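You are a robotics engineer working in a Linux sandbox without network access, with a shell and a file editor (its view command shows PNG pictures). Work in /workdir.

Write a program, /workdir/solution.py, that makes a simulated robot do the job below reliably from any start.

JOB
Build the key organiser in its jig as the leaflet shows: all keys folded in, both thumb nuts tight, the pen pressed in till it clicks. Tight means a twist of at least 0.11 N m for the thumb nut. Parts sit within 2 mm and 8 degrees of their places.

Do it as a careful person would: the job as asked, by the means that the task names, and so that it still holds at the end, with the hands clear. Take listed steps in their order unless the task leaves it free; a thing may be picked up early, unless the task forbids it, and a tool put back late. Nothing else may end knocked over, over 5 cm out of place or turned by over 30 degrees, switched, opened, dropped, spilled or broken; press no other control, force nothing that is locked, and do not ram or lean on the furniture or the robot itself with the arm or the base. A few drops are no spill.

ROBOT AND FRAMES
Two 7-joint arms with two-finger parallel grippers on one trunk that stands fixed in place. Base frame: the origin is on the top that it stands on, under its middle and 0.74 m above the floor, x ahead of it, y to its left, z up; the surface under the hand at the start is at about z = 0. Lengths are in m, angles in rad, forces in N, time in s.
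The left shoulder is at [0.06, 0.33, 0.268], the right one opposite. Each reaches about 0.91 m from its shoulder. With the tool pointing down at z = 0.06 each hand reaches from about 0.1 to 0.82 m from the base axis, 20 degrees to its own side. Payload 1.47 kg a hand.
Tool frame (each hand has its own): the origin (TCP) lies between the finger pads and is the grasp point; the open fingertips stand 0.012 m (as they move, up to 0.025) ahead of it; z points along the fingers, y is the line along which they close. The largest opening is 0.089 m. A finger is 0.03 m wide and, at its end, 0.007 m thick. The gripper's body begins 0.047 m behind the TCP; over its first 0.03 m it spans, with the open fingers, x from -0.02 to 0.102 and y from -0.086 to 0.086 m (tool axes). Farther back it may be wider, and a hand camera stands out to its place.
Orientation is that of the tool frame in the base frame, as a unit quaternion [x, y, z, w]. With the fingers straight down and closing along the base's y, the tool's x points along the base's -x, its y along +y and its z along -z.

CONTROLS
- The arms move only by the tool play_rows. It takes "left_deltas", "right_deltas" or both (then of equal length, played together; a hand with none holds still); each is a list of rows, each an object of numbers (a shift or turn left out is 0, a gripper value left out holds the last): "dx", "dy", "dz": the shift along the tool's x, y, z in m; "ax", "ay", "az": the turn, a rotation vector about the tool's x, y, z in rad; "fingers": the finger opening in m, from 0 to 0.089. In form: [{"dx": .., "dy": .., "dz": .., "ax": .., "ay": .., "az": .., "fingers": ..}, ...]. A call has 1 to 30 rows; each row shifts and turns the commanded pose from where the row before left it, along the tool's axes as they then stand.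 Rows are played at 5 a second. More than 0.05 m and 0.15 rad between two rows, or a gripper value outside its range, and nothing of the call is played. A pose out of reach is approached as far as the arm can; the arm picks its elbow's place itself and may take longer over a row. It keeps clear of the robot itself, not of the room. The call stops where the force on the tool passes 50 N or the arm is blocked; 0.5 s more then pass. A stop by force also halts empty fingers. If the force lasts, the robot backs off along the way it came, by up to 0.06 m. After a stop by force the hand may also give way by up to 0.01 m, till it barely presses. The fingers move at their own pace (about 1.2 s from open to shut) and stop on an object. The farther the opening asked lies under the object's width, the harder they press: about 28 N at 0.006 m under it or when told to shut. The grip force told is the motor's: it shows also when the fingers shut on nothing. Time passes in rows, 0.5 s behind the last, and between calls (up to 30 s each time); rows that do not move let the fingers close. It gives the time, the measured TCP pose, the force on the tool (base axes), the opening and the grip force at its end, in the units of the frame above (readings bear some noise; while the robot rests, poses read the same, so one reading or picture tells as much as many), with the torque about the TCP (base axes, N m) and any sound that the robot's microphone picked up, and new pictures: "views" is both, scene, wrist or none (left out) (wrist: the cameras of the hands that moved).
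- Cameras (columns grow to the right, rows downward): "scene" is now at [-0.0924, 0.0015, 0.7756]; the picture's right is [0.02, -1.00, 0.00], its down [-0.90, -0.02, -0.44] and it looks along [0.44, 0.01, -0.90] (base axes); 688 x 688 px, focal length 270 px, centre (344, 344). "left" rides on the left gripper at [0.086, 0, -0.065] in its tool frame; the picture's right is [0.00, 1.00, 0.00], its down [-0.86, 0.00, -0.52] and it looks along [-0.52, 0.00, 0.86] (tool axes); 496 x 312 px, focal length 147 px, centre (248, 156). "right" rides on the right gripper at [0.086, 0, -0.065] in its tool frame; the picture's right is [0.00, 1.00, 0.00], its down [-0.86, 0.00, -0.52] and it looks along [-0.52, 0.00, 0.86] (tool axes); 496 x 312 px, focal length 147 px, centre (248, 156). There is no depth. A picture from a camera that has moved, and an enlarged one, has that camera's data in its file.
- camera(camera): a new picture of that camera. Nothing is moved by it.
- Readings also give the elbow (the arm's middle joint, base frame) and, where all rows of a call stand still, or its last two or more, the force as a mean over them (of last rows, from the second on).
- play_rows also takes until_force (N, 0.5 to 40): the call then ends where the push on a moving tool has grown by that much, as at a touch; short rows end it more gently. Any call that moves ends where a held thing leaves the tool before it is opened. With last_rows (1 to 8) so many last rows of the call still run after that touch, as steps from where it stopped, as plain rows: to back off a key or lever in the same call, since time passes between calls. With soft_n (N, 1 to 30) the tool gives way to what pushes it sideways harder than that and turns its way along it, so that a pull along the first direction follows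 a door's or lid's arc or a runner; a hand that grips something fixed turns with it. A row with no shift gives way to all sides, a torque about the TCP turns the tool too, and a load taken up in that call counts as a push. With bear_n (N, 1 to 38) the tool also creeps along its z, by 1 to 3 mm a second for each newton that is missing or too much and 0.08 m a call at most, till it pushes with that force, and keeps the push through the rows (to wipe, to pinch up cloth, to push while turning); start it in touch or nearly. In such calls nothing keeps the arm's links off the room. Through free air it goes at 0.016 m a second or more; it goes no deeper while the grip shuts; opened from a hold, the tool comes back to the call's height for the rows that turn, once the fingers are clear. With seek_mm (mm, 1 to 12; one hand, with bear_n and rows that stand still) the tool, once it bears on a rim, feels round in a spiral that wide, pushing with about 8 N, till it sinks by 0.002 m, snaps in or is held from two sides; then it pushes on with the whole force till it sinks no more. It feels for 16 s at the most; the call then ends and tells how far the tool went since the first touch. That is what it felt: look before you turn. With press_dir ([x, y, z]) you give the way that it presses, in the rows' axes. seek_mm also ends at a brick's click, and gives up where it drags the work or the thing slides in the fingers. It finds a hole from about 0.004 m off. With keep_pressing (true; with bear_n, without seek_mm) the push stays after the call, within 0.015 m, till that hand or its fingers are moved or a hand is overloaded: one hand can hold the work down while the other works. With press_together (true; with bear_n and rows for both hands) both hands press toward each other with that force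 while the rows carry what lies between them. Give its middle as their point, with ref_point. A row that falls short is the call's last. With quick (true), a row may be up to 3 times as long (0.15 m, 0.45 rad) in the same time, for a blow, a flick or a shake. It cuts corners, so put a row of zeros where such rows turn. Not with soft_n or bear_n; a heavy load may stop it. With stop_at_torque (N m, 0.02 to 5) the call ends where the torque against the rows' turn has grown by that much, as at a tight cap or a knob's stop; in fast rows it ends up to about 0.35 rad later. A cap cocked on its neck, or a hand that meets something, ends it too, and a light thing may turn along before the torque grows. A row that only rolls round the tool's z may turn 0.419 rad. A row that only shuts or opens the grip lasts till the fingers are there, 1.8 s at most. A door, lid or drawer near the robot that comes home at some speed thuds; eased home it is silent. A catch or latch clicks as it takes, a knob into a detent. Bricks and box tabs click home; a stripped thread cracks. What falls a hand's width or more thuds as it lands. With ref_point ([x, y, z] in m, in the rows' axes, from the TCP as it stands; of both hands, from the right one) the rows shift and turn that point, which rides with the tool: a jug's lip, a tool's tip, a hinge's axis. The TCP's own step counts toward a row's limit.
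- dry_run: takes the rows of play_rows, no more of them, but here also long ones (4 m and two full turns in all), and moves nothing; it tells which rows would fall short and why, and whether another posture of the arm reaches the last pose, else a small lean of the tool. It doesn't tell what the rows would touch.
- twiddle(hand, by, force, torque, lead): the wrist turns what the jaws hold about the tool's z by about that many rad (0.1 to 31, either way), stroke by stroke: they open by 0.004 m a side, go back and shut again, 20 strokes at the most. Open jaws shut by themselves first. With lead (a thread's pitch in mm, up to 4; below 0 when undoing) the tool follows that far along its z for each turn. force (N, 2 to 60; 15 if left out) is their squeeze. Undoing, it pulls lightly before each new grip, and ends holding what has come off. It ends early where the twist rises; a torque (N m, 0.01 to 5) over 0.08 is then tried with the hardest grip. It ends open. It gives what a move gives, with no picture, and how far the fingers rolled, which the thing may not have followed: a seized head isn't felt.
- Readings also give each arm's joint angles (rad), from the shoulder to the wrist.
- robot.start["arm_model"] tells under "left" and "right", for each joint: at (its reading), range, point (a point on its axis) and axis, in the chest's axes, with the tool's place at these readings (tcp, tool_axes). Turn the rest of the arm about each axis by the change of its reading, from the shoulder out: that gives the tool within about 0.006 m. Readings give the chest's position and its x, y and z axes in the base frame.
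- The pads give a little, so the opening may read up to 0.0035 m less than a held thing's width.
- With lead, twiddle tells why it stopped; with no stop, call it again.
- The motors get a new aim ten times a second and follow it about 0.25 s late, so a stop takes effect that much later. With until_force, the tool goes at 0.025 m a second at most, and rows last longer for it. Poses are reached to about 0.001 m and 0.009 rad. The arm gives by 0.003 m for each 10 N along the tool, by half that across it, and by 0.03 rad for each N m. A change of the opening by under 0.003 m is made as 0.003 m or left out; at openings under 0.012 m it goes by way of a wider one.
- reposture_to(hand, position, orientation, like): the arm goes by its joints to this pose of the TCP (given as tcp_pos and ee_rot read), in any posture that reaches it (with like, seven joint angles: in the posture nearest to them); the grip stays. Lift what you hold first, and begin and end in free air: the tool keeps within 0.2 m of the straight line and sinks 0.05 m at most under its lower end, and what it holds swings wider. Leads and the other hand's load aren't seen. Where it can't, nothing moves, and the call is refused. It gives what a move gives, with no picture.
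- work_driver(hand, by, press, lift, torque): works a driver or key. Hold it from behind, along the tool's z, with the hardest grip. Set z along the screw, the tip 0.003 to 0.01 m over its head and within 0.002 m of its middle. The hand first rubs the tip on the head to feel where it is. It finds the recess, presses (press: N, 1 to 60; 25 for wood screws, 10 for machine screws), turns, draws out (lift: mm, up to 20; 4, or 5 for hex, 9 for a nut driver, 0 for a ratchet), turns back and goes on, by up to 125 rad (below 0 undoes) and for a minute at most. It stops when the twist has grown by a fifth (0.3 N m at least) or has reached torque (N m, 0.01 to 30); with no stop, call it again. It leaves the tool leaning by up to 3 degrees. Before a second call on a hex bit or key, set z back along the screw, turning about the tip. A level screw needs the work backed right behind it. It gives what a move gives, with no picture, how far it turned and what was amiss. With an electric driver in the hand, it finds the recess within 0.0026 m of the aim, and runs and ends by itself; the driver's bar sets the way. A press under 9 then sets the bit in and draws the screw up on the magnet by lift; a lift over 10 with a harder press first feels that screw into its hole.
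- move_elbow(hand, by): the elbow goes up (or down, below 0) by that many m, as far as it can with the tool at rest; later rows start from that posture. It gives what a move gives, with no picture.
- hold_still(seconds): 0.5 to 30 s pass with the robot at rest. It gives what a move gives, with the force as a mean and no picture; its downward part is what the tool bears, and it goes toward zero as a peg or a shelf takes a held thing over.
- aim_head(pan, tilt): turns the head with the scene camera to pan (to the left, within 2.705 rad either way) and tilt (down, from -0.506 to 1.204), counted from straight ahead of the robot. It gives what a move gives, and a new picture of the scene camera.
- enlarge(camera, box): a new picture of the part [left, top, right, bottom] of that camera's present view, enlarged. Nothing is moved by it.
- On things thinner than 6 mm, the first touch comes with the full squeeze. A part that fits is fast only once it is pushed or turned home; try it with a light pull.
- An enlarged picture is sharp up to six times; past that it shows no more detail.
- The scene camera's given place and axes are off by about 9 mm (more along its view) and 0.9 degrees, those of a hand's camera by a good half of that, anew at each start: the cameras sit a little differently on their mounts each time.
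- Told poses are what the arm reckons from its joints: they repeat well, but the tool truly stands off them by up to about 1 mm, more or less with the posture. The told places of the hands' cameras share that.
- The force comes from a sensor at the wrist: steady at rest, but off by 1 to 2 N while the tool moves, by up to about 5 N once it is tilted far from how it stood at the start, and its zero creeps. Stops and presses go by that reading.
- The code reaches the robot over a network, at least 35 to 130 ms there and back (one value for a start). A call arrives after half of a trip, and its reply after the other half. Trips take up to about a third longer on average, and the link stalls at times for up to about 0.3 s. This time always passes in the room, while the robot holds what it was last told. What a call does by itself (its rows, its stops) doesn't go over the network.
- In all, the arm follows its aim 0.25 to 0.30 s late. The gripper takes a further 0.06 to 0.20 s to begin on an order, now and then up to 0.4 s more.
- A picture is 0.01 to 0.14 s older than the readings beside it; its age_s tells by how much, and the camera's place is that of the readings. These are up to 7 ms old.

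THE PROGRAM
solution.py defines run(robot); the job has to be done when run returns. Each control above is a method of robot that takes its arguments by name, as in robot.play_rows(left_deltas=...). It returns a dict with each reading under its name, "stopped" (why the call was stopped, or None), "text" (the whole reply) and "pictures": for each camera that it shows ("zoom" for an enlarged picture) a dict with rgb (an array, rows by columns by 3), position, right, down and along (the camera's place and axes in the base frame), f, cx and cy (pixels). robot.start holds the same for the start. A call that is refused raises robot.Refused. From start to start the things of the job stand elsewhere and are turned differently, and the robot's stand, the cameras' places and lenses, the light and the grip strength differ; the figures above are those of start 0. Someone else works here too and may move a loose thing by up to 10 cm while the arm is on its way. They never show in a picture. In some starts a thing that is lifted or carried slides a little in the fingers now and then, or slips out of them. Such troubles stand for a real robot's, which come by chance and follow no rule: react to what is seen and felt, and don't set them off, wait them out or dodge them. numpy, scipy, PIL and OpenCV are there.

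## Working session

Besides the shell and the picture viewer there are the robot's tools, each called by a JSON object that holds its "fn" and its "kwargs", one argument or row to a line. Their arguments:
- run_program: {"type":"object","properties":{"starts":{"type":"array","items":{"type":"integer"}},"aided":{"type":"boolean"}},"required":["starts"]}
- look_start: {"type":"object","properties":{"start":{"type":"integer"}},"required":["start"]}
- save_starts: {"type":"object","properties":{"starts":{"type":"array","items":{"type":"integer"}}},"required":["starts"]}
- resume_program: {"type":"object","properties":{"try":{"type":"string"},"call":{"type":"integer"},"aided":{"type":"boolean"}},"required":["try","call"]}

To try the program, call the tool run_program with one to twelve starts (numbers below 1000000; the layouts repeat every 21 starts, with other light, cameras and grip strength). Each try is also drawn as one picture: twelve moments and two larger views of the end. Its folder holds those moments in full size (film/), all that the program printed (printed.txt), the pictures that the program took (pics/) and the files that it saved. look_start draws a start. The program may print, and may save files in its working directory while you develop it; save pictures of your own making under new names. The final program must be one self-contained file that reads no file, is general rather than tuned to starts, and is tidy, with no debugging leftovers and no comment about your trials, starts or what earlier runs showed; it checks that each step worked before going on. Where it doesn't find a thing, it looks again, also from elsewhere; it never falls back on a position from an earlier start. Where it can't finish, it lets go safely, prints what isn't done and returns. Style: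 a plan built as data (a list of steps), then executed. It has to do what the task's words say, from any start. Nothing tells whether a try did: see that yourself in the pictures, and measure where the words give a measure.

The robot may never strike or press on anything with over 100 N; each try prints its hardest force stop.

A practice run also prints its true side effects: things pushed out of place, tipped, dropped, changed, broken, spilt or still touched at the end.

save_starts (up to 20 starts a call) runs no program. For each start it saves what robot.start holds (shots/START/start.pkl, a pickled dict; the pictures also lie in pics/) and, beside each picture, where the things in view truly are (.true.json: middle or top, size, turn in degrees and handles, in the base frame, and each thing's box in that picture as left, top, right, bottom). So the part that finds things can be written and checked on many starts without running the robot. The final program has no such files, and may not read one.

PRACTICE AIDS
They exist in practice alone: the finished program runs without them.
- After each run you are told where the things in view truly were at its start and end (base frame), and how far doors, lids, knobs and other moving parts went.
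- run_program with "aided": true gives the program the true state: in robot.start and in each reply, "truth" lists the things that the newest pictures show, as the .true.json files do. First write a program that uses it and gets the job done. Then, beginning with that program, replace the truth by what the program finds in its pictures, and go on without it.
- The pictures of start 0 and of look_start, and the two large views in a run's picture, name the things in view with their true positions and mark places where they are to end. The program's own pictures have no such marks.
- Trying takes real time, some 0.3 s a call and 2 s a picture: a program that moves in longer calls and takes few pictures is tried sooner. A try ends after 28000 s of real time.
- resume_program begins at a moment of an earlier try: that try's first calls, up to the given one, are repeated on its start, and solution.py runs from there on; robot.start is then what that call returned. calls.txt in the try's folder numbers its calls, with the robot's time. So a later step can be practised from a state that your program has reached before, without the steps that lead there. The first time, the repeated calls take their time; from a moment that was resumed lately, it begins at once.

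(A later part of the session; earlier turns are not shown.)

```bash
cd /workdir && cat src/d_kinds.py
```

```text
# ---------------------------------------------------------------- what each kind of thing looks like

def tint(rgb, more, less):
    return (rgb[..., more] - rgb[..., less]) / np.sqrt(rgb.max(-1) + 20)


def ramp(values, low, high):
    return ((values - low) / (high - low)).clip(0, 1)


def blue(rgb):
    return ramp(tint(rgb, 2, 0), 3.3, 6)


def red(rgb):
    return ramp(tint(rgb, 0, 1), 4, 6.5)


def grey(rgb):
    return ramp(tint(rgb, 2, 0), -4, 0)


def black(rgb):
    return 1 - ramp(rgb.max(-1), 35, 90)


def white(rgb):
    return ramp(rgb.min(-1), 70, 220)


def brassy(rgb):
    return ramp(rgb[..., 1], 60, 220) / 2 + ramp(tint(rgb, 1, 2) - tint(rgb, 0, 1), 0.5, 4) / 2


def orange(rgb):
    return ramp(tint(rgb, 0, 1), 2.6, 4.4)


def steel_or_orange(rgb):
    steel = ramp(tint(rgb, 2, 0), -3.2, -1.2) * ramp(tint(rgb, 2, 0), 2.4, 1.2)
    return np.maximum(ramp(tint(rgb, 0, 1), 3.4, 5.2), 0.7 * steel * ramp(rgb.max(-1), 40, 90))


def unpainted(rgb):
    return 0 * rgb[..., 0]


def slot_shows(frame, views, others):
    return support(SLOT, frame, views, others)[0]


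def tab_shows(frame, views, others):
    """The share of the pen's tab that is seen to be orange, less the share that is seen not to be."""
    points = apply(frame, WITHIN_TAB)
    return np.mean([(2 * orange(sample(view.tone, view.project(points)[0])) - 1)
                    * view.shows(points, [(BARREL, frame), *others]) for view in views])


def top_shows(frame, views, others):
    """Above zero if the nut's top face is seen to be plain, below zero if it is not, as the underside with its collar."""
    points, marks = apply(frame, ON_NUT), []
    for view in views:
        seen = points[view.shows(points, others)]
        if len(seen) > 30 and unit(view.camera[:3, 3] - frame[:3, 3]) @ frame[:3, 2] > 0.4:
            dark, middle, light = np.percentile(sample(view.tone, view.project(seen)[0]).mean(-1), (8, 50, 92))
            marks.append(np.clip(0.9 - 2 * (light - dark) / (middle + 10), -1, 0.4))
    return sum(marks) / len(views)


def attitudes(yaws, *leans):
    """Turns about the upright, in degrees, of a thing that lies flat or has a lean: a roll and a pitch."""
    return [turn(Z, yaw * DEG) @ turn(Y, pitch * DEG) @ turn(X, roll * DEG)
            for roll, pitch in leans or [(0, 0)] for yaw in yaws]


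def turns_at(height, rotations):
    """The rotations made about a point on a thing's z, so many mm up."""
    return [about(height * MM * Z, pose(rotation=rotation)) for rotation in rotations]


class Kind:
    """A kind of thing: its looks, the height of its foot, the grid and the attitudes at which it is sought, and its symmetry.

    It fits its place in so many turns about its z. Twins are moves that are easily mistaken for none,
    and the hallmark rates a detail that tells them apart. Fallen attitudes are tried where the others fit nothing well."""

    def __init__(self, name, shape, paint, height, pitch, attitudes,
                 turns=2, twins=(), reversible=False, hallmark=None, fallen=()):
        self.name, self.shape, self.paint, self.twins, self.hallmark = name, shape, paint, twins, hallmark
        self.height, self.pitch, self.attitudes, self.fallen = height, pitch, attitudes, fallen
        self.turns = [spun(Z, 2 * math.pi * k / turns) for k in range(turns)]
        self.round, self.reversible = turns > 2, reversible

    def tidy(self, frame):
        """The same pose with its better face up and, if the thing is round, its y level."""
        if self.reversible and frame[2, 2] < 0:
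            frame = frame @ about(self.shape.middle, spun(X, math.pi))
        if self.round:
            side = unit(np.cross(Z, frame[:3, 2])) if abs(frame[2, 2]) < math.cos(2 * DEG) else Y
            frame = frame @ spun(Z, math.atan2(-side @ frame[:3, 0], side @ frame[:3, 1]))
        return frame


PLATE_ATTITUDES = attitudes(range(0, 180, 4), (0, 0), (0, 18), (35, 0))
TOPPLED, ON_EDGE = attitudes(range(0, 360, 4), (113, 0), (85, 0)), attitudes(range(0, 180, 4), (90, 0))
KEY_ATTITUDES = attitudes(range(0, 360, 8)) + attitudes(range(0, 360, 12), (45, 0), (0, 35))
RING_ATTITUDES = attitudes([0]) + attitudes(range(0, 360, 45), (40, 0))
NUT_ATTITUDES = attitudes([0]) + attitudes(range(0, 360, 30), (22, 0), (52, 0), (90, 0))
ANY_ROLL = [(roll, 0) for roll in range(0, 360, 45)]
PEN_ATTITUDES = attitudes(range(0, 180, 8), *ANY_ROLL)
FLIP = attitudes([0], (180, 0))
KEY_TWINS = turns_at(1.1, FLIP)
RING_TWINS = turns_at(1.5, RING_ATTITUDES[1::2])
NUT_TWINS = turns_at(2, FLIP + attitudes(range(0, 360, 60), (40, 0), (90, 0), (140, 0)))
PEN_TWINS = turns_at(0, attitudes([0, 180], *ANY_ROLL))

A_LEAFLET = Kind("leaflet", LEAFLET, grey, 0, 5, attitudes(range(60, 121, 3)))
A_BOARD = Kind("parts board", BOARD, grey, 0, 4, attitudes(range(0, 180, 3)))
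A_JIG = Kind("jig", JIG, grey, 0, 3, attitudes(range(0, 180, 4)))
A_POST_SCALE = Kind("post scale", POST_SCALE, blue, 10, 2, PLATE_ATTITUDES, fallen=TOPPLED)
A_BRASS_KEY = Kind("brass key", KEY, brassy, 12, 1.3, KEY_ATTITUDES, turns=1, twins=KEY_TWINS)
A_LINER = Kind("liner", LINER, red, 13, 2, PLATE_ATTITUDES, reversible=True)
A_STEEL_KEY = Kind("steel key", KEY, white, 12, 1.3, KEY_ATTITUDES, turns=1, twins=KEY_TWINS)
A_RING = Kind("spacer ring", RING, white, 12, 1, RING_ATTITUDES, turns=12, twins=RING_TWINS, reversible=True)
A_PEN_SCALE = Kind("pen scale", PEN_SCALE, blue, 12, 2, PLATE_ATTITUDES,
                   twins=turns_at(4, FLIP), hallmark=slot_shows, fallen=ON_EDGE)
A_NUT = Kind("thumb nut", NUT, black, 4, 1, NUT_ATTITUDES, turns=12, twins=NUT_TWINS, hallmark=top_shows)
A_PEN = Kind("pen", PEN, steel_or_orange, 5, 1.3, PEN_ATTITUDES, twins=PEN_TWINS, hallmark=tab_shows)


# ---------------------------------------------------------------- recognising things

POSSIBLE, CONFIRMED, LIKELY, SURE = 1.35, 1.7, 1.85, 2.4
ROUGHLY = np.array([5 * MM, 5 * MM, 8 * MM, 18 * DEG, 18 * DEG, 8 * DEG])
NEARLY = np.array([2.5 * MM] * 3 + [6 * DEG] * 3)
TWIN_SPREAD = np.array([2 * MM] * 3 + [12 * DEG] * 3)
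RESTING_HEIGHTS = np.array([0, 8, 16, 18]) * MM


class Thing:
    """Something that has been seen. In a hand it has a grip: its pose in the tool's frame."""

    def __init__(self, kind, frame, merit=0.0):
        self.kind, self.shape, self.frame, self.merit = kind, kind.shape, frame, merit
        self.grip = self.hold = self.use = self.seat = None
        self.misses = 0

    @property
    def centre(self):
        return apply(self.frame, self.shape.middle)

    def overlaps(self, other, slack=2.5 * MM):
        """The share of this thing that lies in the other or within slack of it."""
        points = apply(inverse(other.frame) @ self.frame, self.shape.edges[self.shape.edges[:, 13] == 1, :3])
        return np.mean(other.shape.distance(points) < slack)


def showing(shape, frame, views, others=()):
    """Those of the views that show a fair share of the shape."""
    return [view for view in views if view.shows(apply(frame, shape.skin), others).mean() > 0.4]


def likeness(kind, frame, views, others=()):
    """How well the silhouette's blurred edges, the sharp edges and the paint within bear a pose out, in sum."""
    marks = []
    for view in showing(kind.shape, frame, views, others):
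        found = trace(kind.shape, frame, view, others)
        edges = kind.shape.edges[found.index]
        rim = found.rim & (edges[:, 13] == 1) & (edges[:, 15] < 0)
        if rim.sum() > 8:
            pixels, normals, scale = found.pixels[rim][None], found.normals[rim], found.scale[rim, None] * MM
            cues = sample(view.cues(kind.paint, 1.5 ** round(math.log(max(0.6 * scale.mean(), 1), 1.5))), pixels)
            paint = kind.paint(sample(view.tone, pixels - 1.8 * scale * normals)).mean()
            marks.append(min((cues * cue_weights(normals, True)).sum(-1).mean(), 1.2) * min(1, 4 * paint)
                         + support(kind.shape, frame, [view], others)[0] + paint / 2)
    return sum(marks) / (len(marks) + 0.02)


def raised(frame, lift, views):
    """The pose moved by lift along the line of sight, on which the views are least sure of it."""
    sight = frame[:3, 3] - np.mean([view.camera[:3, 3] for view in views], axis=0)
    return shifted(frame, lift * sight / sight[2])


def rested(kind, frame, views, others, worth):
    """The pose laid flat on the surface under it, if the views agree with that."""
    lowest = apply(frame, kind.shape.points)[:, 2].min()
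    if -9 * MM < lowest < 0:
        frame = raised(frame, -lowest, views)
    side = max((spun(X, quarter * math.pi / 2) for quarter in range(4)), key=lambda each: (frame @ each)[2, 2])
    flat = righted(frame @ side) @ inverse(side)
    lifts = RESTING_HEIGHTS - apply(flat, kind.shape.points)[:, 2].min()
    trials, even = [(worth(frame), frame)], apart(flat, frame)[1] < 3 * DEG
    for lift in sorted(lifts[np.abs(lifts) < (5 if even else 9) * MM], key=abs)[:2]:
        evident = bool(even and abs(lift) < 2 * MM)
        trial = refine(kind.shape, raised(flat, lift, views), views, (4, 2.5, 1.5, 0.8, 0.6)[evident:], others, slack=FLAT)
        trial = aligned(kind, trial, views, others)
        trials.append((worth(trial) + (0.3 if evident else 0.1) - 0.005 * abs(lift) / MM, trial))
    return max(trials, key=lambda each: each[0])[1]


def aligned(kind, frame, views, others):
    """The pose, for a pen slid along its length till the tab covers what is orange: its ribs mislead the edge fit."""
    if kind is not A_PEN:
        return frame
    shifts = np.arange(-24, 25) * 0.25 * MM
    marks = np.array([tab_shows(frame @ slid(x), views, others) for x in shifts])
    return frame @ slid(shifts[marks > marks.max() - 0.02].mean()) if marks.max() > 0.3 else frame


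def recognise(kind, frame, views, spread=ROUGHLY, others=(), close=False):
    """The thing of this kind that fits best near the frame. In close views its edges count for more than its paint."""
    def merit(trial):
        detail = kind.hallmark(trial, views, others) if kind.hallmark else 0
        edges = 1.5 * (support(kind.shape, trial, views, others)[0] - 0.4) + 0.5 * detail if close else 0
        return likeness(kind, trial, views, others) + 0.3 * detail + edges

    def worth(trial):
        return merit(trial) + 0.03 * trial[2, 2]

    def sharpened(trial):
        return aligned(kind, refine(kind.shape, trial, views, (2, 1.2, 0.8, 0.6), others), views, others)

    starts = [(search(kind.shape, paint, [frame], views, spread), paint) for paint in (kind.paint, unpainted)[:1 + close]]
    if close:
        starts.append((refine(kind.shape, frame, views, (8, 6, 4, 3), others, slack=NEARLY), unpainted))
    frame, paint = max(((sharpened(start), paint) for start, paint in starts), key=lambda each: worth(each[0]))
    frames = [frame]
    if worth(frame) > (0.5 if close else 1):
        twins = [search(kind.shape, paint, [frame @ twin], views, TWIN_SPREAD, (1.5, 1, 0.7), 50) for twin in kind.twins]
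        frames += [sharpened(twin) for twin in sorted(twins, key=worth)[-5:]]
    frame = max(frames, key=worth)
    frame = max([frame] + [frame @ twin for twin in kind.twins], key=worth)
    frame = kind.tidy(rested(kind, frame, views, others, worth))
    sunk = not -4 * MM < apply(frame, kind.shape.points)[:, 2].min() < 48 * MM
    return Thing(kind, frame, 0.0 if sunk else merit(frame))


def confirmed(thing, views, others):
    """The thing as close views show it. If it fits poorly as it was thought to lie, it is sought afresh round there."""
    fits = [recognise(thing.kind, thing.frame, views, 1.5 * NEARLY, others, close=True)]
    if fits[0].merit < SURE:
        nearby = [each for each in spot(thing.kind, views, thing.centre, 15 * MM, others, max(thing.centre[2] - 8 * MM, 4 * MM))
                  if np.linalg.norm(each.centre - thing.centre) < 25 * MM]
        fits += [recognise(thing.kind, each.frame, views, NEARLY, others, close=True) for each in nearby[:2]]
    return max(fits, key=lambda each: each.merit)


def spot(kind, views, centre, radius, others=(), height=None):
    """What might be things of this kind round centre, the likeliest first."""
    centre = np.r_[centre[:2], height or kind.height * MM]
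    things = []
    for rotations in (kind.attitudes, kind.fallen):
        if not rotations or any(thing.merit > 2.1 for thing in things):
            break
        proposals, tried = [each for view in views for each in propose(kind, rotations, view, centre, radius, 6)], []
        for _, frame in sorted(proposals, key=lambda each: -each[0]):
            place = apply(frame, kind.shape.middle)
            if len(tried) < 12 and all(np.linalg.norm(place - each) > 9 * MM for each in tried):
                things.append(recognise(kind, frame, showing(kind.shape, frame, views) or views, others=others))
                tried += [place, things[-1].centre]
    return sorted(things, key=lambda thing: -thing.merit)


def spot_fixtures(kind, views, centre, radius):
    """What might be large things of this kind that stand flat on the table, the likeliest first."""
    things, spread = [], np.array([10 * MM, 10 * MM, 1 * MM, 0, 0, 3 * DEG])
    centre = np.r_[centre[:2], kind.height * MM]
    for _, frame in (each for view in views for each in propose(kind, kind.attitudes, view, centre, radius, 4)):
        frame = on_table(frame)
        seeing = showing(kind.shape, frame, views) or views
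        frame = search(kind.shape, kind.paint, [frame], seeing, spread, (8, 5, 3), 80)
        marks = [silhouette_marks(kind.shape, frame[None, :3, 3], frame[None, :3, :3], view, kind.paint, 1.5)
                 for view in seeing]
        things.append(Thing(kind, on_table(frame), np.mean(marks)))
    return sorted(things, key=lambda thing: -thing.merit)
```

```bash
cd /workdir && cat src/c_fit.py
```

```text
# ---------------------------------------------------------------- pictures and model fitting

class View:
    """A picture, the pose of its camera (x right, y down, z along) and what stands in front of it."""

    def __init__(self, rgb, camera, focal, centre, screens=()):
        self.rgb, self.camera, self.focal = rgb, camera, focal
        self.centre = np.asarray(centre, float) - 0.5
        self.screens = list(screens)
        self.size = np.array(rgb.shape[1::-1])

    def project(self, points):
        local = (np.asarray(points) - self.camera[:3, 3]) @ self.camera[:3, :3]
        depth = np.maximum(local[..., 2:], 1e-3)
        return self.centre + self.focal * local[..., :2] / depth, depth[..., 0]

    def on_level(self, pixels, height):
        """Where the sight lines of the pixels meet a level plane."""
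        flat = (np.asarray(pixels, float) - self.centre) / self.focal
        rays = np.concatenate([flat, np.ones_like(flat[..., :1])], -1) @ self.camera[:3, :3].T
        return self.camera[:3, 3] + rays * (height - self.camera[2, 3]) / np.minimum(rays[..., 2:], -1e-3)

    def shows(self, points, others=(), border=3):
        """Which points lie in the picture and behind nothing known."""
        pixels = self.project(points)[0]
        seen = ((pixels > border) & (pixels < self.size - 1 - border)).all(1)
        for shape, frame in self.screens + list(others):
            back = inverse(frame)
            seen[seen] = ~shape.hides(apply(back, points[seen]), apply(back, self.camera[:3, 3]))
        return seen

    def from_above(self, centre, radius, pitch):
        """The square round centre as a camera at the same place would see it looking straight down."""
        eye, size = self.camera[:3, 3], int(2 * radius / pitch)
        plan = View(np.empty((size, size, 0)), pose(eye, turn(X, math.pi)), (eye[2] - centre[2]) / pitch,
                    size / 2 + (eye - centre)[:2] * (1, -1) / pitch, self.screens)
        pixels = self.project(plan.on_level(np.dstack(np.meshgrid(*[np.arange(size)] * 2)), centre[2]))[0]
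        finer = pitch * self.focal / np.linalg.norm(centre - eye)
        plan.rgb = sample(cv2.GaussianBlur(self.tone, (0, 0), max(0.35 * finer, 0.3)), pixels)
        plan.open = sample(self.open, pixels, cv2.BORDER_CONSTANT)
        return plan

    def seen_from(self, frame):
        """The same picture with its places given in the frame's own axes."""
        back = inverse(frame)
        return View(self.rgb, back @ self.camera, self.focal, self.centre + 0.5,
                    [(shape, back @ each) for shape, each in self.screens])

    @cached_property
    def tone(self):
        return cv2.GaussianBlur(self.rgb.astype(np.float32), (0, 0), 0.6)

    @cached_property
    def open(self):
        """One where the picture is not covered by a screen, a half along the screens' outline, else zero."""
        mask = np.ones(self.size[::-1], np.float32)
        for shape, frame in self.screens:
            for corners in shape.corners:
                pixels, depth = self.project(apply(frame, corners))
                if depth.min() > 20 * MM:
                    cv2.fillConvexPoly(mask, cv2.convexHull(pixels.round().astype(np.int32)), 0)
        return (cv2.erode(mask, np.ones((9, 9))) + cv2.dilate(mask, np.ones((9, 9)))) / 2

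    @lru_cache(maxsize=20)
    def cues(self, paint, blur):
        """Two layers for the direction of any edge, as a doubled angle, and two for the way out of the paint."""
        if blur:
            return cv2.GaussianBlur(self.cues(paint, 0), (0, 0), blur) * np.float32(blur)
        root = np.sqrt(self.tone + 20)
        colour = 2 * root - root.mean(2, keepdims=True)
        (dx, px), (dy, py) = ([cv2.Sobel(layer, -1, *way, scale=1 / 8) for layer in (colour, paint(self.tone))]
                              for way in ((1, 0), (0, 1)))
        edge = np.dstack([(dx * dx - dy * dy).mean(2), 2 * (dx * dy).mean(2)])
        edge /= (dx * dx + dy * dy).mean(2, keepdims=True) + 0.4 ** 2
        outward = -np.dstack([px, py]) / (np.hypot(px, py)[..., None] + 0.12)
        return (np.dstack([edge, outward]) * (self.open[..., None] > 0.9)).astype(np.float32)


def sample(image, pixels, border=cv2.BORDER_REPLICATE):
    grid = pixels.reshape(-1, pixels.shape[-2], 2).astype(np.float32)
    return cv2.remap(image, grid, None, cv2.INTER_LINEAR, borderMode=border).reshape(pixels.shape[:-1] + image.shape[2:])


Trace = namedtuple("Trace", "index rim points pixels normals slopes scale")


def trace(shape, frame, view, others=(), screened=True):
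    """The shape's visible edge points in a view, their outward normals there, and how they follow the pose."""
    eye = view.camera[:3, 3]
    index, rim = shape.outline(apply(inverse(frame), eye))
    points = apply(frame, shape.edges[index, :3])
    if screened:
        keep = view.shows(points, others)
        keep[keep] = view.open[tuple(view.project(points[keep])[0].round().astype(int).T[::-1])] != 0.5
        index, rim, points = index[keep], rim[keep], points[keep]
    edges = shape.edges[index]
    pixels, depth = view.project(points)
    across = unit(np.cross(edges[:, 3:6] @ frame[:3, :3].T, points - eye))
    outward = (edges[:, 6:9] + edges[:, 9:12]) @ frame[:3, :3].T
    across *= np.where((across * outward).sum(1) < 0, -1, 1)[:, None]
    flat = across @ view.camera[:3, :2]
    scale = view.focal / depth / np.linalg.norm(flat, axis=1)
    slopes = np.c_[across, np.cross(points - frame[:3, 3], across)] * scale[:, None]
    return Trace(index, rim, points, pixels, unit(flat), slopes, view.focal / depth)


def uncrowded(found, gap):
    """Leaves out the inner edges that run within gap pixels of the silhouette."""
    keep = np.ones(len(found.index), bool)
    if found.rim.any() and not found.rim.all():
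        away = found.pixels[~found.rim, None] - found.pixels[found.rim]
        nearest = (away ** 2).sum(2).argmin(1)
        away = away[np.arange(len(nearest)), nearest]
        keep[~found.rim] = np.abs((away * found.normals[found.rim][nearest]).sum(1)) > gap
    return Trace(*(column[keep] for column in found))


def contrasts(view, found, reach):
    """Edge strength along each normal, every half pixel out to reach."""
    steps = np.arange(-2 * reach - 1, 2 * reach + 2) * 0.5
    line = found.pixels[:, None] + steps[:, None] * found.normals[:, None]
    side = found.normals[:, None, ::-1] * (1, -1)
    profile = sum(sample(view.tone, line + side * k) for k in (-1.2, 0, 1.2)) / 3
    change = profile[:, 2:] - profile[:, :-2]
    light = (profile[:, 2:] + profile[:, :-2]).mean(2) / 2
    grey = change.mean(2, keepdims=True)
    strength = np.sqrt(grey[..., 0] ** 2 + 3 * ((change - grey) ** 2).mean(2))
    return steps[1:-1], strength * 12 / np.sqrt(light + 25)


def peaks(steps, strength, most=4):
    """The offsets and strengths of each row's strongest local maxima."""
    before, here, after = strength[:, :-2], strength[:, 1:-1], strength[:, 2:]
    height = np.where((here > before) & (here >= after), here, 0)
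    offset = steps[1:-1] + 0.25 * ((after - before) / np.maximum(2 * here - before - after, 1e-6)).clip(-1, 1)
    best = np.argsort(-height, axis=1)[:, :most]
    return np.take_along_axis(offset, best, 1), np.take_along_axis(height, best, 1)


def nudged(frame, step):
    return pose(frame[:3, 3] + step[:3], turn(step[3:], 1.0) @ frame[:3, :3])


FREE = np.array([30 * MM] * 3 + [30 * DEG] * 3)
FLAT = np.array([30 * MM] * 2 + [0.5 * MM] + [0.15 * DEG] * 2 + [30 * DEG])


def refine(shape, frame, views, widths=(3.0, 1.5, 0.8, 0.6), others=(), prior=None, slack=FREE):
    """Pulls a pose onto the edges in the views; widths are the rounds' catch ranges in pixels.

    The shape may be a list, with one shape for each view."""
    prior = frame if prior is None else prior
    shapes = shape if isinstance(shape, list) else [shape] * len(views)
    for width in widths:
        slopes, offsets, weights = [], [], []
        for shape, view in zip(shapes, views):
            found = uncrowded(trace(shape, frame, view, others), 1.5 + 2.5 * width)
            if len(found.index) >= 4:
                offset, height = peaks(*contrasts(view, found, math.ceil(2.5 * width) + 1))
                slopes.append(found.slopes)
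                offsets.append(offset)
                weights.append(height ** 2 / (height ** 2 + 8 ** 2) * np.sqrt(height / 20))
        if not slopes:
            break
        slopes, offsets, weights = np.vstack(slopes), np.vstack(offsets), np.vstack(weights)
        drift, step = offset_of(frame, prior), np.zeros(6)
        for _ in range(6):
            miss = offsets - (slopes @ step)[:, None]
            belief = weights * np.exp(-0.5 * (miss / width) ** 2)
            belief /= (belief.sum(1, keepdims=True) + 0.15) * (2 * width) ** 2
            step = np.linalg.solve(slopes.T @ (slopes * belief.sum(1)[:, None]) + np.diag(slack ** -2.0),
                                   slopes.T @ (belief * offsets).sum(1) - drift / slack ** 2)
        frame = nudged(frame, step)
    return frame


def support(shape, frame, views, others=()):
    """How well the views' edges bear a pose out, from 0 to 1, and on how many edge points that rests."""
    marks = []
    for shape, view in zip(shape if isinstance(shape, list) else [shape] * len(views), views):
        found = uncrowded(trace(shape, frame, view, others), 2.5)
        if len(found.index) >= 4:
            offset, height = peaks(*contrasts(view, found, 3))
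            marks.append((height ** 2 / (height ** 2 + 6 ** 2) * np.exp(-0.5 * (offset / 0.7) ** 2)).max(1))
    marks = np.concatenate(marks) if marks else np.zeros(0)
    return marks.sum() / (len(marks) + 5), len(marks)


def tracked(shape, frame, views, doubt, others=(), slack=None):
    """The best fit from many starts within doubt of the frame, with its support less a price for the distance."""
    fits = []
    for step in np.random.default_rng(0).normal(size=(40, 6)) * doubt * np.linspace(0, 1.3, 40)[:, None]:
        start = nudged(frame, step)
        fit = refine(shape, start, views, (4, 2.5, 1.5, 0.8, 0.6), others, start, doubt if slack is None else slack)
        price = 0.008 * ((offset_of(fit, frame) / doubt) ** 2).sum()
        fits.append((support(shape, fit, views, others)[0] - price, fit))
    return max(fits, key=lambda each: each[0])


def offset_of(frame, origin):
    """The step that leads from origin to frame."""
    return np.r_[frame[:3, 3] - origin[:3, 3], rotvec(frame[:3, :3] @ origin[:3, :3].T)]


def calibration(sightings):
    """The turn and shift of a camera on its tool under which its sightings agree.

    Each is a view, a shape, its pose as fitted there, and whether it rides on the tool or lies on the table.
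    What lies on the table is one and the same thing."""
    weights = []
    for view, shape, frame, rides in sightings:
        slopes = trace(shape, frame, view, screened=not rides).slopes
        doubt = np.repeat((0.1 * MM, 0.4 * DEG) if rides else (0.25 * MM, 0.1 * DEG), 3)
        weights.append(np.linalg.inv(np.linalg.cholesky(9 * np.linalg.inv(slopes.T @ slopes) + np.diag(doubt ** 2))))
    lying = next((frame for _, _, frame, rides in sightings if not rides), np.eye(4))

    def misses(guess):
        change, place = nudged(np.eye(4), guess[:6]), level(lying[:3, 3] * (1, 1, 0) + guess[6:9], yaw_of(lying) + guess[9])
        terms = [weight @ offset_of(view.tool @ change @ inverse(view.tool) @ frame, view.tool if rides else place)
                 for weight, (view, _, frame, rides) in zip(weights, sightings)]
        return np.concatenate(terms + [guess[3:6] / DEG, [guess[8] / (0.7 * MM)], guess[6:]])

    return nudged(np.eye(4), least_squares(misses, np.zeros(10), x_scale=MM).x[:6])


def cue_weights(normals, painted):
    """What each layer of the cues counts for on an edge with this outward normal."""
    x, y = normals[..., 0], normals[..., 1]
    return np.stack([x * x - y * y, 2 * x * y, x * painted, y * painted], -1)


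def silhouette_marks(shape, positions, rotations, view, paint, blur):
    """How well the silhouette and the holes' mouths fit the view's blurred cues, for many poses at once."""
    edges = shape.edges[::1 + len(shape.edges) // 300].astype(np.float32)
    to_camera = (view.camera[:3, :3].T @ rotations).astype(np.float32)
    origin = ((positions - view.camera[:3, 3]) @ view.camera[:3, :3]).astype(np.float32)
    eyes = -(origin[:, None] @ to_camera)[:, 0]
    front_a, front_b = (eyes @ faces.T > (faces * edges[:, :3]).sum(1) for faces in (edges[:, 6:9], edges[:, 9:12]))
    mouths = np.where(np.abs(edges[:, 8]) > 0.9, front_a, front_b)
    which, index = np.nonzero(np.where(edges[:, 15] < 0, front_a != front_b, mouths))
    points, tangents, outward = ((to_camera @ vectors.T)[which, :, index]
                                 for vectors in (edges[:, :3], edges[:, 3:6], edges[:, 6:9] + edges[:, 9:12]))
    points += origin[which]
    across = np.cross(tangents, points)
    normals = unit(across[:, :2]) * np.sign((across * outward).sum(1))[:, None]
    pixels = view.centre + view.focal * points[:, :2] / np.maximum(points[:, 2:], 1e-3)
    pixels = np.resize(pixels, (len(pixels) // 1000 + 1, 1000, 2))
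    cues = sample(view.cues(paint, blur), pixels, cv2.BORDER_CONSTANT).reshape(-1, 4)[:len(index)]
    marks = (cues * cue_weights(normals, edges[index, 13] == 1)).sum(1)
    return np.bincount(which, marks, len(positions)) / (np.bincount(which, minlength=len(positions)) + 1)


def search(shape, paint, frames, views, spread, blurs=(2.5, 1.8, 1.2, 0.8, 0.6), crowd=240):
    """The best pose near the frames, by a crowd of trial poses that closes in; blurs are in mm.

    The spread is that of shifts along and turns about the base axes. The shape may be a list, one for each view."""
    dice = np.random.default_rng(0)
    shapes = shape if isinstance(shape, list) else [shape] * len(views)
    middle = shapes[0].points.mean(0)
    places, rotations = np.array([apply(frame, middle) for frame in frames]), np.array(frames)[:, :3, :3]
    for step, blur in enumerate(np.repeat(blurs, 2)):
        parents = np.arange(crowd * (1 if step else 3)) % len(places)
        moves = dice.normal(size=(len(parents), 6)) * spread * 0.72 ** step * dice.uniform(0.2, 1, (len(parents), 1))
        moves[:len(places)] = 0
        places = places[parents] + moves[:, :3]
        rotations = Rotation.from_rotvec(moves[:, 3:]).as_matrix() @ rotations[parents]
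        marks = 0
        for shape, view in zip(shapes, views):
            pixels = blur * MM * view.focal / view.project(places[0])[1]
            marks = marks + silhouette_marks(shape, places - rotations @ middle, rotations, view, paint,
                                             1.5 ** round(math.log(max(pixels, 1), 1.5)))
        best = np.argsort(-marks)[:12]
        places, rotations = places[best], rotations[best]
    return pose(places[0] - rotations[0] @ middle, rotations[0])


def propose(kind, rotations, view, centre, radius, most):
    """Likely poses of a kind of thing that rests round centre, by sliding its silhouettes over the view from above."""
    middle = kind.shape.points.mean(0)
    reach = np.linalg.norm(kind.shape.points - middle, axis=1).max()
    places = [centre + Z * ((middle - kind.shape.points) @ rotation[2]).max() for rotation in rotations]
    plan = view.from_above(places[0], radius + reach, kind.pitch * MM)
    size, pad = plan.size[0], int(3 * reach / MM / kind.pitch)
    weights = cue_weights(np.tile(circle(1, sides=16), (2, 1)), np.arange(32) >= 16).astype(np.float32)
    maps = np.pad(np.tensordot(weights, plan.cues(kind.paint, 1.2), (1, 2)), ((0, 0), (pad, pad), (pad, pad)))
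    best, which = np.zeros((size, size), np.float32), np.zeros((size, size), int)
    for index, (rotation, place) in enumerate(zip(rotations, places)):
        found = trace(kind.shape, pose(place - rotation @ middle, rotation), plan, screened=False)
        rim = np.flatnonzero(found.rim)[::1 + found.rim.sum() // 90]
        offsets = (found.pixels[rim] - plan.project(place)[0]).round().astype(int).clip(-pad, pad) + pad
        layers = np.round(np.arctan2(*found.normals[rim].T[::-1]) * 8 / math.pi).astype(int) % 16
        marks = np.zeros_like(best)
        for (x, y), layer in zip(offsets, layers + 16 * (kind.shape.edges[found.index[rim], 13] == 1)):
            marks += maps[layer, y:y + size, x:x + size]
        marks /= len(rim)
        which[marks > best] = index
        best = np.maximum(best, marks)
    apart_by = 2 * int(0.4 * min(reach, 25 * MM) / MM / kind.pitch) + 1
    rows, columns = np.nonzero((best == cv2.dilate(best, np.ones((apart_by, apart_by)))) & (best > 0.1))
    proposals = []
    for k in np.argsort(-best[rows, columns])[:most]:
        index = which[rows[k], columns[k]]
        rotation, place = rotations[index], plan.on_level((columns[k], rows[k]), places[index][2])
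        proposals.append((best[rows[k], columns[k]], pose(place - rotation @ middle, rotation)))
    return proposals
```

```bash
cd /workdir && cat src/i_holds.py src/f_arm.py
```

```text
# ---------------------------------------------------------------- ways to hold the parts

FIT, PASS, LAY = "goes to its place", "is passed to the other hand", "is laid down elsewhere"
Hold = namedtuple("Hold", "tool width opening face cost use")
Option = namedtuple("Option", "cost use hold tool on_floor")
MOST_LEAN, LAYING_LEANS = 52 * DEG, (38, 25, 12, 0)
LEAST_BITE, SPARE = 1.3 * MM, 13 * MM
ACROSS, ALONG, ROUND = attitudes([0, 180]), attitudes([90, 270]), attitudes(range(0, 360, 30))
OVERTURNED = attitudes([0, 180], (180, 0))
LEANS, ANY_LEAN = (0, 15, -15, 26, -26, 36, -36), range(-180, 180, 10)
SLIDES = (0, 4, -4, 7, -7, 9, -9, 11, -11, 13, -13)


@lru_cache(maxsize=None)
def hand(width, opening):
    """The room that the hand takes while its fingers close from opening to width."""
    shape = Shape()
    for side in (1, -1):
        for half, inner, outer, end, radius in ((16, 0.5, 6.9, 0, 3.6), (8, 6.9, 13.9, -6.4, 7.9)):
            outline = [*oblong(2 * half, 90, radius, y=end - 45, steps=3)[:8], (half, end - 45), (-half, end - 45)]
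            shape.solid([(x, side * (gap / MM / 2 + y), fingertip(gap) / MM + z)
                         for gap in (width, opening) for y in (inner, outer) for x, z in outline])
    return shape.join(linkage(opening), np.eye(4)).join(BULK, np.eye(4))


def bite(hold):
    """How far within the pads' edges the held face reaches."""
    x, _, z = apply(inverse(hold.tool), hold.face).T
    run = np.array([x[-2] - x[0], z[-2] - z[0]])
    slant = np.abs(unit(run)).sum() if np.linalg.norm(run) > 3 * MM else 1
    return slant * np.minimum(15 * MM - np.abs(x), fingertip(hold.width) - 1.5 * MM - z).max()


def holds(width, at, patch, ways, depth, leans=LEANS, slides=SLIDES, cost=0.0, floor=None, use=PASS):
    """Holds on two faces that lie width apart, all in mm and degrees.

    The faces' patch is so long and high round the point at. Each way turns the tool about that point, a lean turns
    it about the line of closing, a slide shifts it sideways, and the fingertips pass the point by depth at most.
    Holds with a floor, a height that the fingers end above, are those in which the thing can go to its place."""
    tip, result = fingertip(width * MM), []
    face = np.array([(u, 0, v) for u in np.linspace(-0.5, 0.5, 41) for v in (-0.5, 0.5)]) * np.insert(patch, 1, 0) * MM
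    ends = np.array([(x, 0, z) for x, z in oblong(32, 20, 3.6, y=tip / MM - 10)]) * MM
    for way, lean, slide in itertools.product(ways, leans, slides):
        frame = pose(np.array(at) * MM, way)
        tool = frame @ FINGERS_DOWN @ spun(Y, lean * DEG) @ slid(slide * MM, 0, depth * MM - tip)
        price = cost + abs(slide) / 25
        if floor is not None:
            tool = shifted(tool, Z * max(floor * MM - apply(tool, ends)[:, 2].min(), 0))
            price += abs(lean) / 35
        result.append(Hold(tool, width * MM, width * MM + SPARE, apply(frame, face), price, use if floor is None else FIT))
    return [hold for hold in result if bite(hold) > LEAST_BITE]


def plate_holds(height, depth, ways=ACROSS, **options):
    return [hold for x in (0, 14, -14, 28, -28, 42, -42)
            for hold in holds(26, (x, 0, height), (12, 2), ways, depth, slides=(0, 10, -10), cost=abs(x) / 60, **options)]


def rough_holds(thing):
    """Holds on a thing's outermost points wherever two of them face each other: good enough to lay it elsewhere."""
    result = []
    for yaw, lean in itertools.product(range(0, 360, 15), (0, 22, -22, 40, -40)):
        frame = inverse(thing.frame) @ down_at(thing.centre, yaw * DEG) @ spun(Y, lean * DEG)
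        points = apply(inverse(frame), thing.shape.edges[:, :3])
        for x in np.arange(points[:, 0].min() - 11 * MM, points[:, 0].max() + 12 * MM, 4 * MM):
            between = points[np.abs(points[:, 0] - x) < 16 * MM]
            low, high = between[:, 1].min(), between[:, 1].max()
            one, other = (between[np.abs(between[:, 1] - side) < 0.6 * MM] for side in (low, high))
            width = max(round((high - low) / MM), 2) * MM
            skews = np.linalg.norm((one[:, None] - other)[..., ::2], axis=-1) / width
            depths = np.maximum(one[:, None, 2], other[:, 2])
            i, j = np.unravel_index(np.argmin(skews + depths / (8 * MM)), skews.shape)
            touch = np.array([(one[i, 0] + other[j, 0]) / 2, (low + high) / 2, depths[i, j]])
            if skews[i, j] < 0.75 and width < 70 * MM:
                tool = frame @ slid(x, touch[1], touch[2] + 5 * MM - fingertip(width))
                cost = 1 + 2 * skews[i, j] + np.linalg.norm(touch) / (50 * MM)
                result.append(Hold(tool, width, width + SPARE, apply(frame, [touch, touch]), cost, LAY))
    return [hold for hold in result if bite(hold) > LEAST_BITE]


def key_holds(ways, **options):
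    return (holds(22, (0, 0, 1.1), (6, 2.2), ways, 5.5, **options)
            + holds(7.8, (28, 0, 1.1), (12, 2.2), ways, 4, cost=1.2, **options))


KEY_HOLDS = (key_holds(ACROSS, floor=-4.4) + key_holds(OVERTURNED)
             + holds(54.8, (16.4, -1, 1.1), (1, 2.2), ALONG, 5.5, slides=SLIDES[:7], cost=1.5, floor=-4.4))
HOLDS = {
    A_POST_SCALE: (plate_holds(5, 3, floor=2) + plate_holds(1, 5, OVERTURNED)
                   + [hold for x in (POST_AT, -POST_AT)
                      for hold in holds(5, (x, 0, 24), (2, 4), ROUND, 10, slides=(0,), cost=1.6, floor=8)
                      + holds(5, (x, 0, 22), (2, 4), ALONG, 10, ANY_LEAN, (0, 8, -8), cost=1.6)]),
    A_BRASS_KEY: KEY_HOLDS,
    A_STEEL_KEY: KEY_HOLDS,
    A_LINER: plate_holds(1, 5.5, floor=-4.5),
    A_RING: holds(18, (0, 0, 1.5), (1, 3), ROUND, 5, floor=-3.5),
    A_PEN_SCALE: (plate_holds(7, 7, floor=0) + plate_holds(1, 7, OVERTURNED)
                  + holds(8, (0, 0, 4), (12, 20), attitudes([0, 180], (90, 0), (-90, 0)), 3, cost=1)),
    A_NUT: (holds(19.6, (0, 0, 3), (1, 2), ROUND, 6, (0,), (0,), floor=-3)
            + holds(19.6, (0, 0, 2), (1, 2), ROUND, 5, ANY_LEAN, (0, 5, -5, 9, -9), use=LAY)
            + holds(12, (0, 0, 0), (6, 6), attitudes(range(0, 360, 90)) @ turn(Y, 90 * DEG) @ turn(Z, 90 * DEG), 4,
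                    slides=(0,), cost=2, use=LAY)),
    A_PEN: (holds(6, (0, 0, 8.5), (10, 2), ACROSS, 4, slides=(0, 8, -8), floor=4.5)
            + holds(62, (-1.1, 0, 0), (0, 0), ALONG, 6, ANY_LEAN)),
}


def clearances(shape, tools, solids):
    """The least room between the shape, at each of these poses, and the solids or the table."""
    tools, middle = np.array(tools), np.mean(tools, axis=0)[:3, 3]
    own = shape.points @ tools[:, :3, :3].transpose(0, 2, 1) + tools[:, None, :3, 3]
    room = own[..., 2].min(1)
    for solid, frame in solids:
        points = apply(frame, solid.skin)
        points = points[np.linalg.norm(points - middle, axis=1) < 0.11]
        if len(points):
            local = ((points - tools[:, None, :3, 3]) @ tools[:, :3, :3]).astype(np.float32)
            room = np.min([room, shape.distance(local).min(1), solid.distance(apply(inverse(frame), own)).min(1)], axis=0)
    return room


def laid(shape, tool, width):
    """The shape's pose on the table, as near upright as a hand at this pose on it can set it down, and a cost.

    That counts the tilt that is left and how far the shape is still to fall because the fingers touch first."""
    choices = []
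    for lean in LAYING_LEANS:
        excess = max(math.acos(np.clip(-tool[2, 2], -1, 1)) - lean * DEG, 0)
        frame = spun(unit(np.cross(tool[:3, 2], -Z) + 1e-6 * tool[:3, 1]), excess)
        own = apply(frame, shape.points)[:, 2].min()
        fall = max(own - apply(frame @ tool, hand(width, width).points)[:, 2].min(), 0)
        choices.append((shifted(frame, Z * (fall - own)), (excess / (25 * DEG)) ** 2 / (1 + excess) + fall / (3 * MM)))
    return min(choices, key=lambda choice: choice[1])


def cleared(frame, candidates, solids, spare, wanted=0.0):
    """Those of the holds that keep a bite when drawn up out of the solids, so drawn up, with the room round them."""
    result = []
    for width in sorted({hold.width for hold in candidates}):
        group, shape = [hold for hold in candidates if hold.width == width], hand(width, width + spare)
        for _ in range(5):
            if not group:
                break
            rooms = clearances(shape, [frame @ hold.tool for hold in group], solids) - wanted
            free = [(hold._replace(opening=width + spare), room) for hold, room in zip(group, rooms) if room > -0.05 * MM]
            if free:
                above = clearances(shape, [shifted(frame @ hold.tool, 3 * MM * Z) for hold, _ in free], solids)
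                result += [(hold, room, side_room) for (hold, room), side_room in zip(free, above)]
            group = [hold._replace(tool=shifted(hold.tool, -room * frame[2, :3]))
                     for hold, room in zip(group, rooms) if room <= -0.05 * MM]
            group = [hold for hold in group if bite(hold) > LEAST_BITE]
    return result


def hold_cost(hold):
    return hold.cost + 3 * MM / bite(hold) - 0.5


def second_holds(kind, first):
    """The holds in which the other hand can take over a thing from the first hold, the best first."""
    frame = slid(z=1)
    giver = [(hand(first.width, first.width + SPARE), frame @ first.tool)]
    takes = [hold for hold in HOLDS[kind] if hold.use == FIT and hold.tool[:3, 2] @ first.tool[:3, 2] < 0.4]
    return sorted((hold for hold, _, _ in cleared(frame, takes, giver, SPARE, 3.5 * MM) if bite(hold) > 2.4 * MM), key=hold_cost)


def options_for(thing, solids, thorough):
    """The holds that can be taken on a thing where it lies, the best of each direction, and what to do after each.

    Unless it is to be thorough, the search ends as soon as there are some good ones."""
    options, best = [], {}
    usable = [hold for hold in HOLDS[thing.kind] if (thing.frame @ hold.tool)[2, 2] < -math.cos(MOST_LEAN)]
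    for group in ([hold for hold in usable if hold.use == FIT], [hold for hold in usable if hold.use != FIT], None):
        for spare, extra in ((SPARE, 0), (SPARE / 2, 1)):
            if thorough or sum(option.cost < (2.5 if option.use == FIT else 2) for option in options) < 4:
                for hold, room, side_room in cleared(thing.frame, rough_holds(thing) if group is None else group, solids, spare):
                    tool = thing.frame @ hold.tool
                    cost = (hold_cost(hold) + extra + 2 * shortfall(side_room, 2.4 * MM)
                            + (math.acos(min(-tool[2, 2], 1)) / (50 * DEG)) ** 2)
                    options.append(Option(cost, hold.use, hold, tool, room < 0.8 * MM))
    for option in sorted(options, key=lambda each: each.cost):
        best.setdefault((option.use, tuple(option.hold.tool[:3, :3].round(2).ravel() + 0)), option)
    return sorted((planned(thing, option) for option in best.values()), key=lambda each: each.cost)


def planned(thing, option):
    """Adds to an option's cost what has to follow it."""
    if option.use == FIT:
        return option
    for hold in second_holds(thing.kind, option.hold)[:1] if option.use == PASS else ():
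        return option._replace(cost=option.cost + hold_cost(hold) + 2)
    return option._replace(use=LAY, cost=option.cost + 4 + laid(thing.shape, option.hold.tool, option.hold.width)[1])


def meeting_poses(first, second, side):
    """Poses in the air for a thing on which two tools lie so, with the second one toward that side of the robot."""
    across = unit(first[:3, 2] - second[:3, 2])
    facing = Rotation.align_vectors([side * Y], [across])[0].as_matrix()
    return [pose((x, 0, 0.2), turn(Z, yaw * DEG) @ turn(Y, spin * DEG) @ facing)
            for x in (0.24, 0.32) for yaw in (0, 25, -25) for spin in range(0, 360, 30)]


# ---------------------------------------------------------------- the robot's arms and their cameras

GIVE = 0.43 * MM


class Trouble(Exception):
    """Something did not go as planned; the step may be tried again."""


class Blocked(Trouble):
    """An arm met something on a long move."""


class Dropped(Exception):
    """A part has left the fingers; its frame is where that was noticed."""

    def __init__(self, thing):
        super().__init__(f"the {thing.kind.name} slipped out of the fingers")
        self.thing = thing


def quaternion(frame):
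    return Rotation.from_matrix(frame[:3, :3]).as_quat().tolist()


def camera_of(picture):
    axes = np.c_[picture["right"], picture["down"], picture["along"]]
    return pose(picture["position"], Rotation.from_matrix(axes).as_matrix())


class Arm:
    """One arm: its newest readings, the pose that it was last told, and its camera."""

    def __init__(self, robot, name, arms):
        self.robot, self.name, self.arms = robot, name, arms
        start = robot.start
        chest = pose(start["chest position"], np.transpose(start["chest axes"]))
        self.chain = Chain(start["arm_model"][name], chest)
        self.foot = pose(self.chain.shoulder * (1, 1, 0))
        self.read(start)
        self.aim = self.tool
        picture = start["pictures"][name]
        self.mount = self.told_mount = inverse(self.tool) @ camera_of(picture)
        self.lens = picture["f"], (picture["cx"], picture["cy"])
        self.size = np.array(picture["rgb"].shape[1::-1])
        self.held, self.clicked = None, False

    @property
    def other(self):
        return next(arm for arm in self.arms if arm is not self)

    def read(self, reply):
        def reading(what):
            return np.array(reply[f"{self.name}_{what}"])
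        self.tool = pose(reading("tcp_pos"), Rotation.from_quat(reading("ee_rot")).as_matrix())
        self.joints, self.gap = reading("joint angles"), float(reading("finger_gap"))
        self.force, self.torque = reading("ft_force"), reading("ft_torque")

    def call(self, control, **arguments):
        try:
            reply = getattr(self.robot, control)(**arguments)
        except self.robot.Refused as refusal:
            raise Trouble(f"{control} was refused: {refusal}") from None
        for arm in self.arms:
            arm.read(reply)
        if reply["stopped"] or control == "twiddle":
            self.aim = self.tool
        self.clicked |= any(sound in str(reply.get("heard")) for sound in ("snap", "click"))
        for arm in self.arms:
            if arm.held:
                arm.held.frame = arm.tool @ arm.held.grip
                if arm.gap < 0.3 * arm.held.hold.width:
                    thing, arm.held = arm.held, None
                    raise Dropped(thing)
        return reply

    def rows(self, goals, stride=0.03, swing=0.12):
        """Rows that lead the commanded pose along straight lines through the goals."""
        rows, at = [], self.aim
        for goal in goals:
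            shift, spin = goal[:3, 3] - at[:3, 3], rotvec(at[:3, :3].T @ goal[:3, :3])
            count = max(1, math.ceil(np.linalg.norm(shift) / stride), math.ceil(np.linalg.norm(spin) / swing))
            for k in range(count):
                local = (at[:3, :3] @ turn(spin, k / count)).T @ shift
                rows.append(dict(zip(("dx", "dy", "dz", "ax", "ay", "az"), (np.r_[local, spin] / count).tolist())))
            at = goal
        return rows

    def play(self, rows, **options):
        return self.call("play_rows", **{f"{self.name}_deltas": rows}, **options)

    def move(self, *goals, gap=None, stride=0.03, **options):
        """Moves along straight lines; tells why the move was stopped, if it was."""
        rows = self.rows(goals, stride)
        if gap is not None:
            rows[0]["fingers"] = float(gap)
        self.aim = goals[-1]
        for first in range(0, len(rows), 30):
            stopped = self.play(rows[first:first + 30], **options)["stopped"]
            if stopped:
                return stopped
        return None

    def reach(self, *goals, **options):
        """Moves through free air and makes sure that the last goal is reached."""
        stopped = self.move(*goals, **options)
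        if stopped or apart(self.tool, goals[-1])[0] > 4 * MM:
            raise Trouble(f"the {self.name} hand did not get to its goal: {stopped}")

    def feel(self, goal, force):
        """Moves slowly to goal or till something is touched, and tells if that happened."""
        return bool(self.move(goal, stride=3 * MM, until_force=force))

    def bear(self, force, gap=None, **options):
        """Presses straight down with this force, setting the fingers meanwhile if a gap is given."""
        rows = [{}, {}] + ([] if gap is None else [{"fingers": float(gap)}])
        self.play(rows, bear_n=force, press_dir=(-self.tool[2, :3]).tolist(), **options)
        self.aim = shifted(self.tool, -GIVE * max(self.force[2], 0) * Z)

    def can_move(self, *goals):
        rows = self.rows(goals, stride=0.2, swing=0.6)
        return "short" not in self.robot.dry_run(**{f"{self.name}_deltas": rows})["text"]

    def grip(self, gap):
        self.play([{"fingers": float(gap)}])

    def let_go(self, gap):
        thing, self.held = self.held, None
        self.grip(gap)
        return thing

    def swing_to(self, goal, joints):
        """Moves by the joints; where something is in the way, goes back."""
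        for frame, like in ((goal, joints), (self.tool, self.joints)):
            self.aim = self.tool
            stopped = self.call("reposture_to", hand=self.name, position=frame[:3, 3].tolist(),
                                orientation=quaternion(frame), like=like.tolist())["stopped"]
            if not stopped and frame is goal:
                self.aim = goal
                return
        self.aim = self.tool
        raise Blocked(f"the {self.name} arm was stopped on its way")

    def screens(self, tool, gap):
        return [(shape, tool) for shape in (fingers(gap), linkage(gap), PALM)]

    def sight(self, tool, gap=None):
        """What the camera would take in from this pose of the tool, as a view without a picture."""
        return View(np.empty((*self.size[::-1], 0)), tool @ self.mount, *self.lens,
                    self.screens(tool, self.gap if gap is None else gap))

    def snap(self, points, zoom=None):
        """An enlarged picture of the points: a single one, or as many joined as that zoom needs."""
        self.call("hold_still", seconds=0.5)
        pixels = self.sight(self.tool).project(points)[0].clip(0, self.size)
        low, high = pixels.min(0) - 3, pixels.max(0) + 3
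        units = self.size // math.gcd(*self.size.tolist())
        wanted = ((high - low) / self.size).max() if zoom is None else 1 / zoom
        tile = units * math.ceil(np.clip(wanted, 1 / 6, 1) * self.size[0] / units[0])
        counts = np.clip(np.ceil((high - low) / tile - 0.15), 1, self.size // tile).astype(int)
        corner = np.clip(np.round((low + high - counts * tile) / 2), 0, self.size - counts * tile).astype(int)
        tiles = [[self.robot.enlarge(camera=self.name, box=np.r_[first, first + tile].tolist())["pictures"]["zoom"]
                  for first in corner + tile * [(column, row) for column in range(counts[0])]]
                 for row in range(counts[1])]
        first = tiles[0][0]
        tool = pose(self.tool[:3, 3], camera_of(first)[:3, :3] @ self.told_mount[:3, :3].T)
        view = View(np.vstack([np.hstack([picture["rgb"] for picture in row]) for row in tiles]), tool @ self.mount,
                    first["f"], (first["cx"], first["cy"]), self.screens(tool, self.gap))
        view.tool = tool
        return view

    def remount(self, change, views):
        """Corrects the camera's place on the tool, also in views that it has taken."""
        self.mount = change @ self.mount
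        for view in views:
            view.camera = view.tool @ self.mount
```

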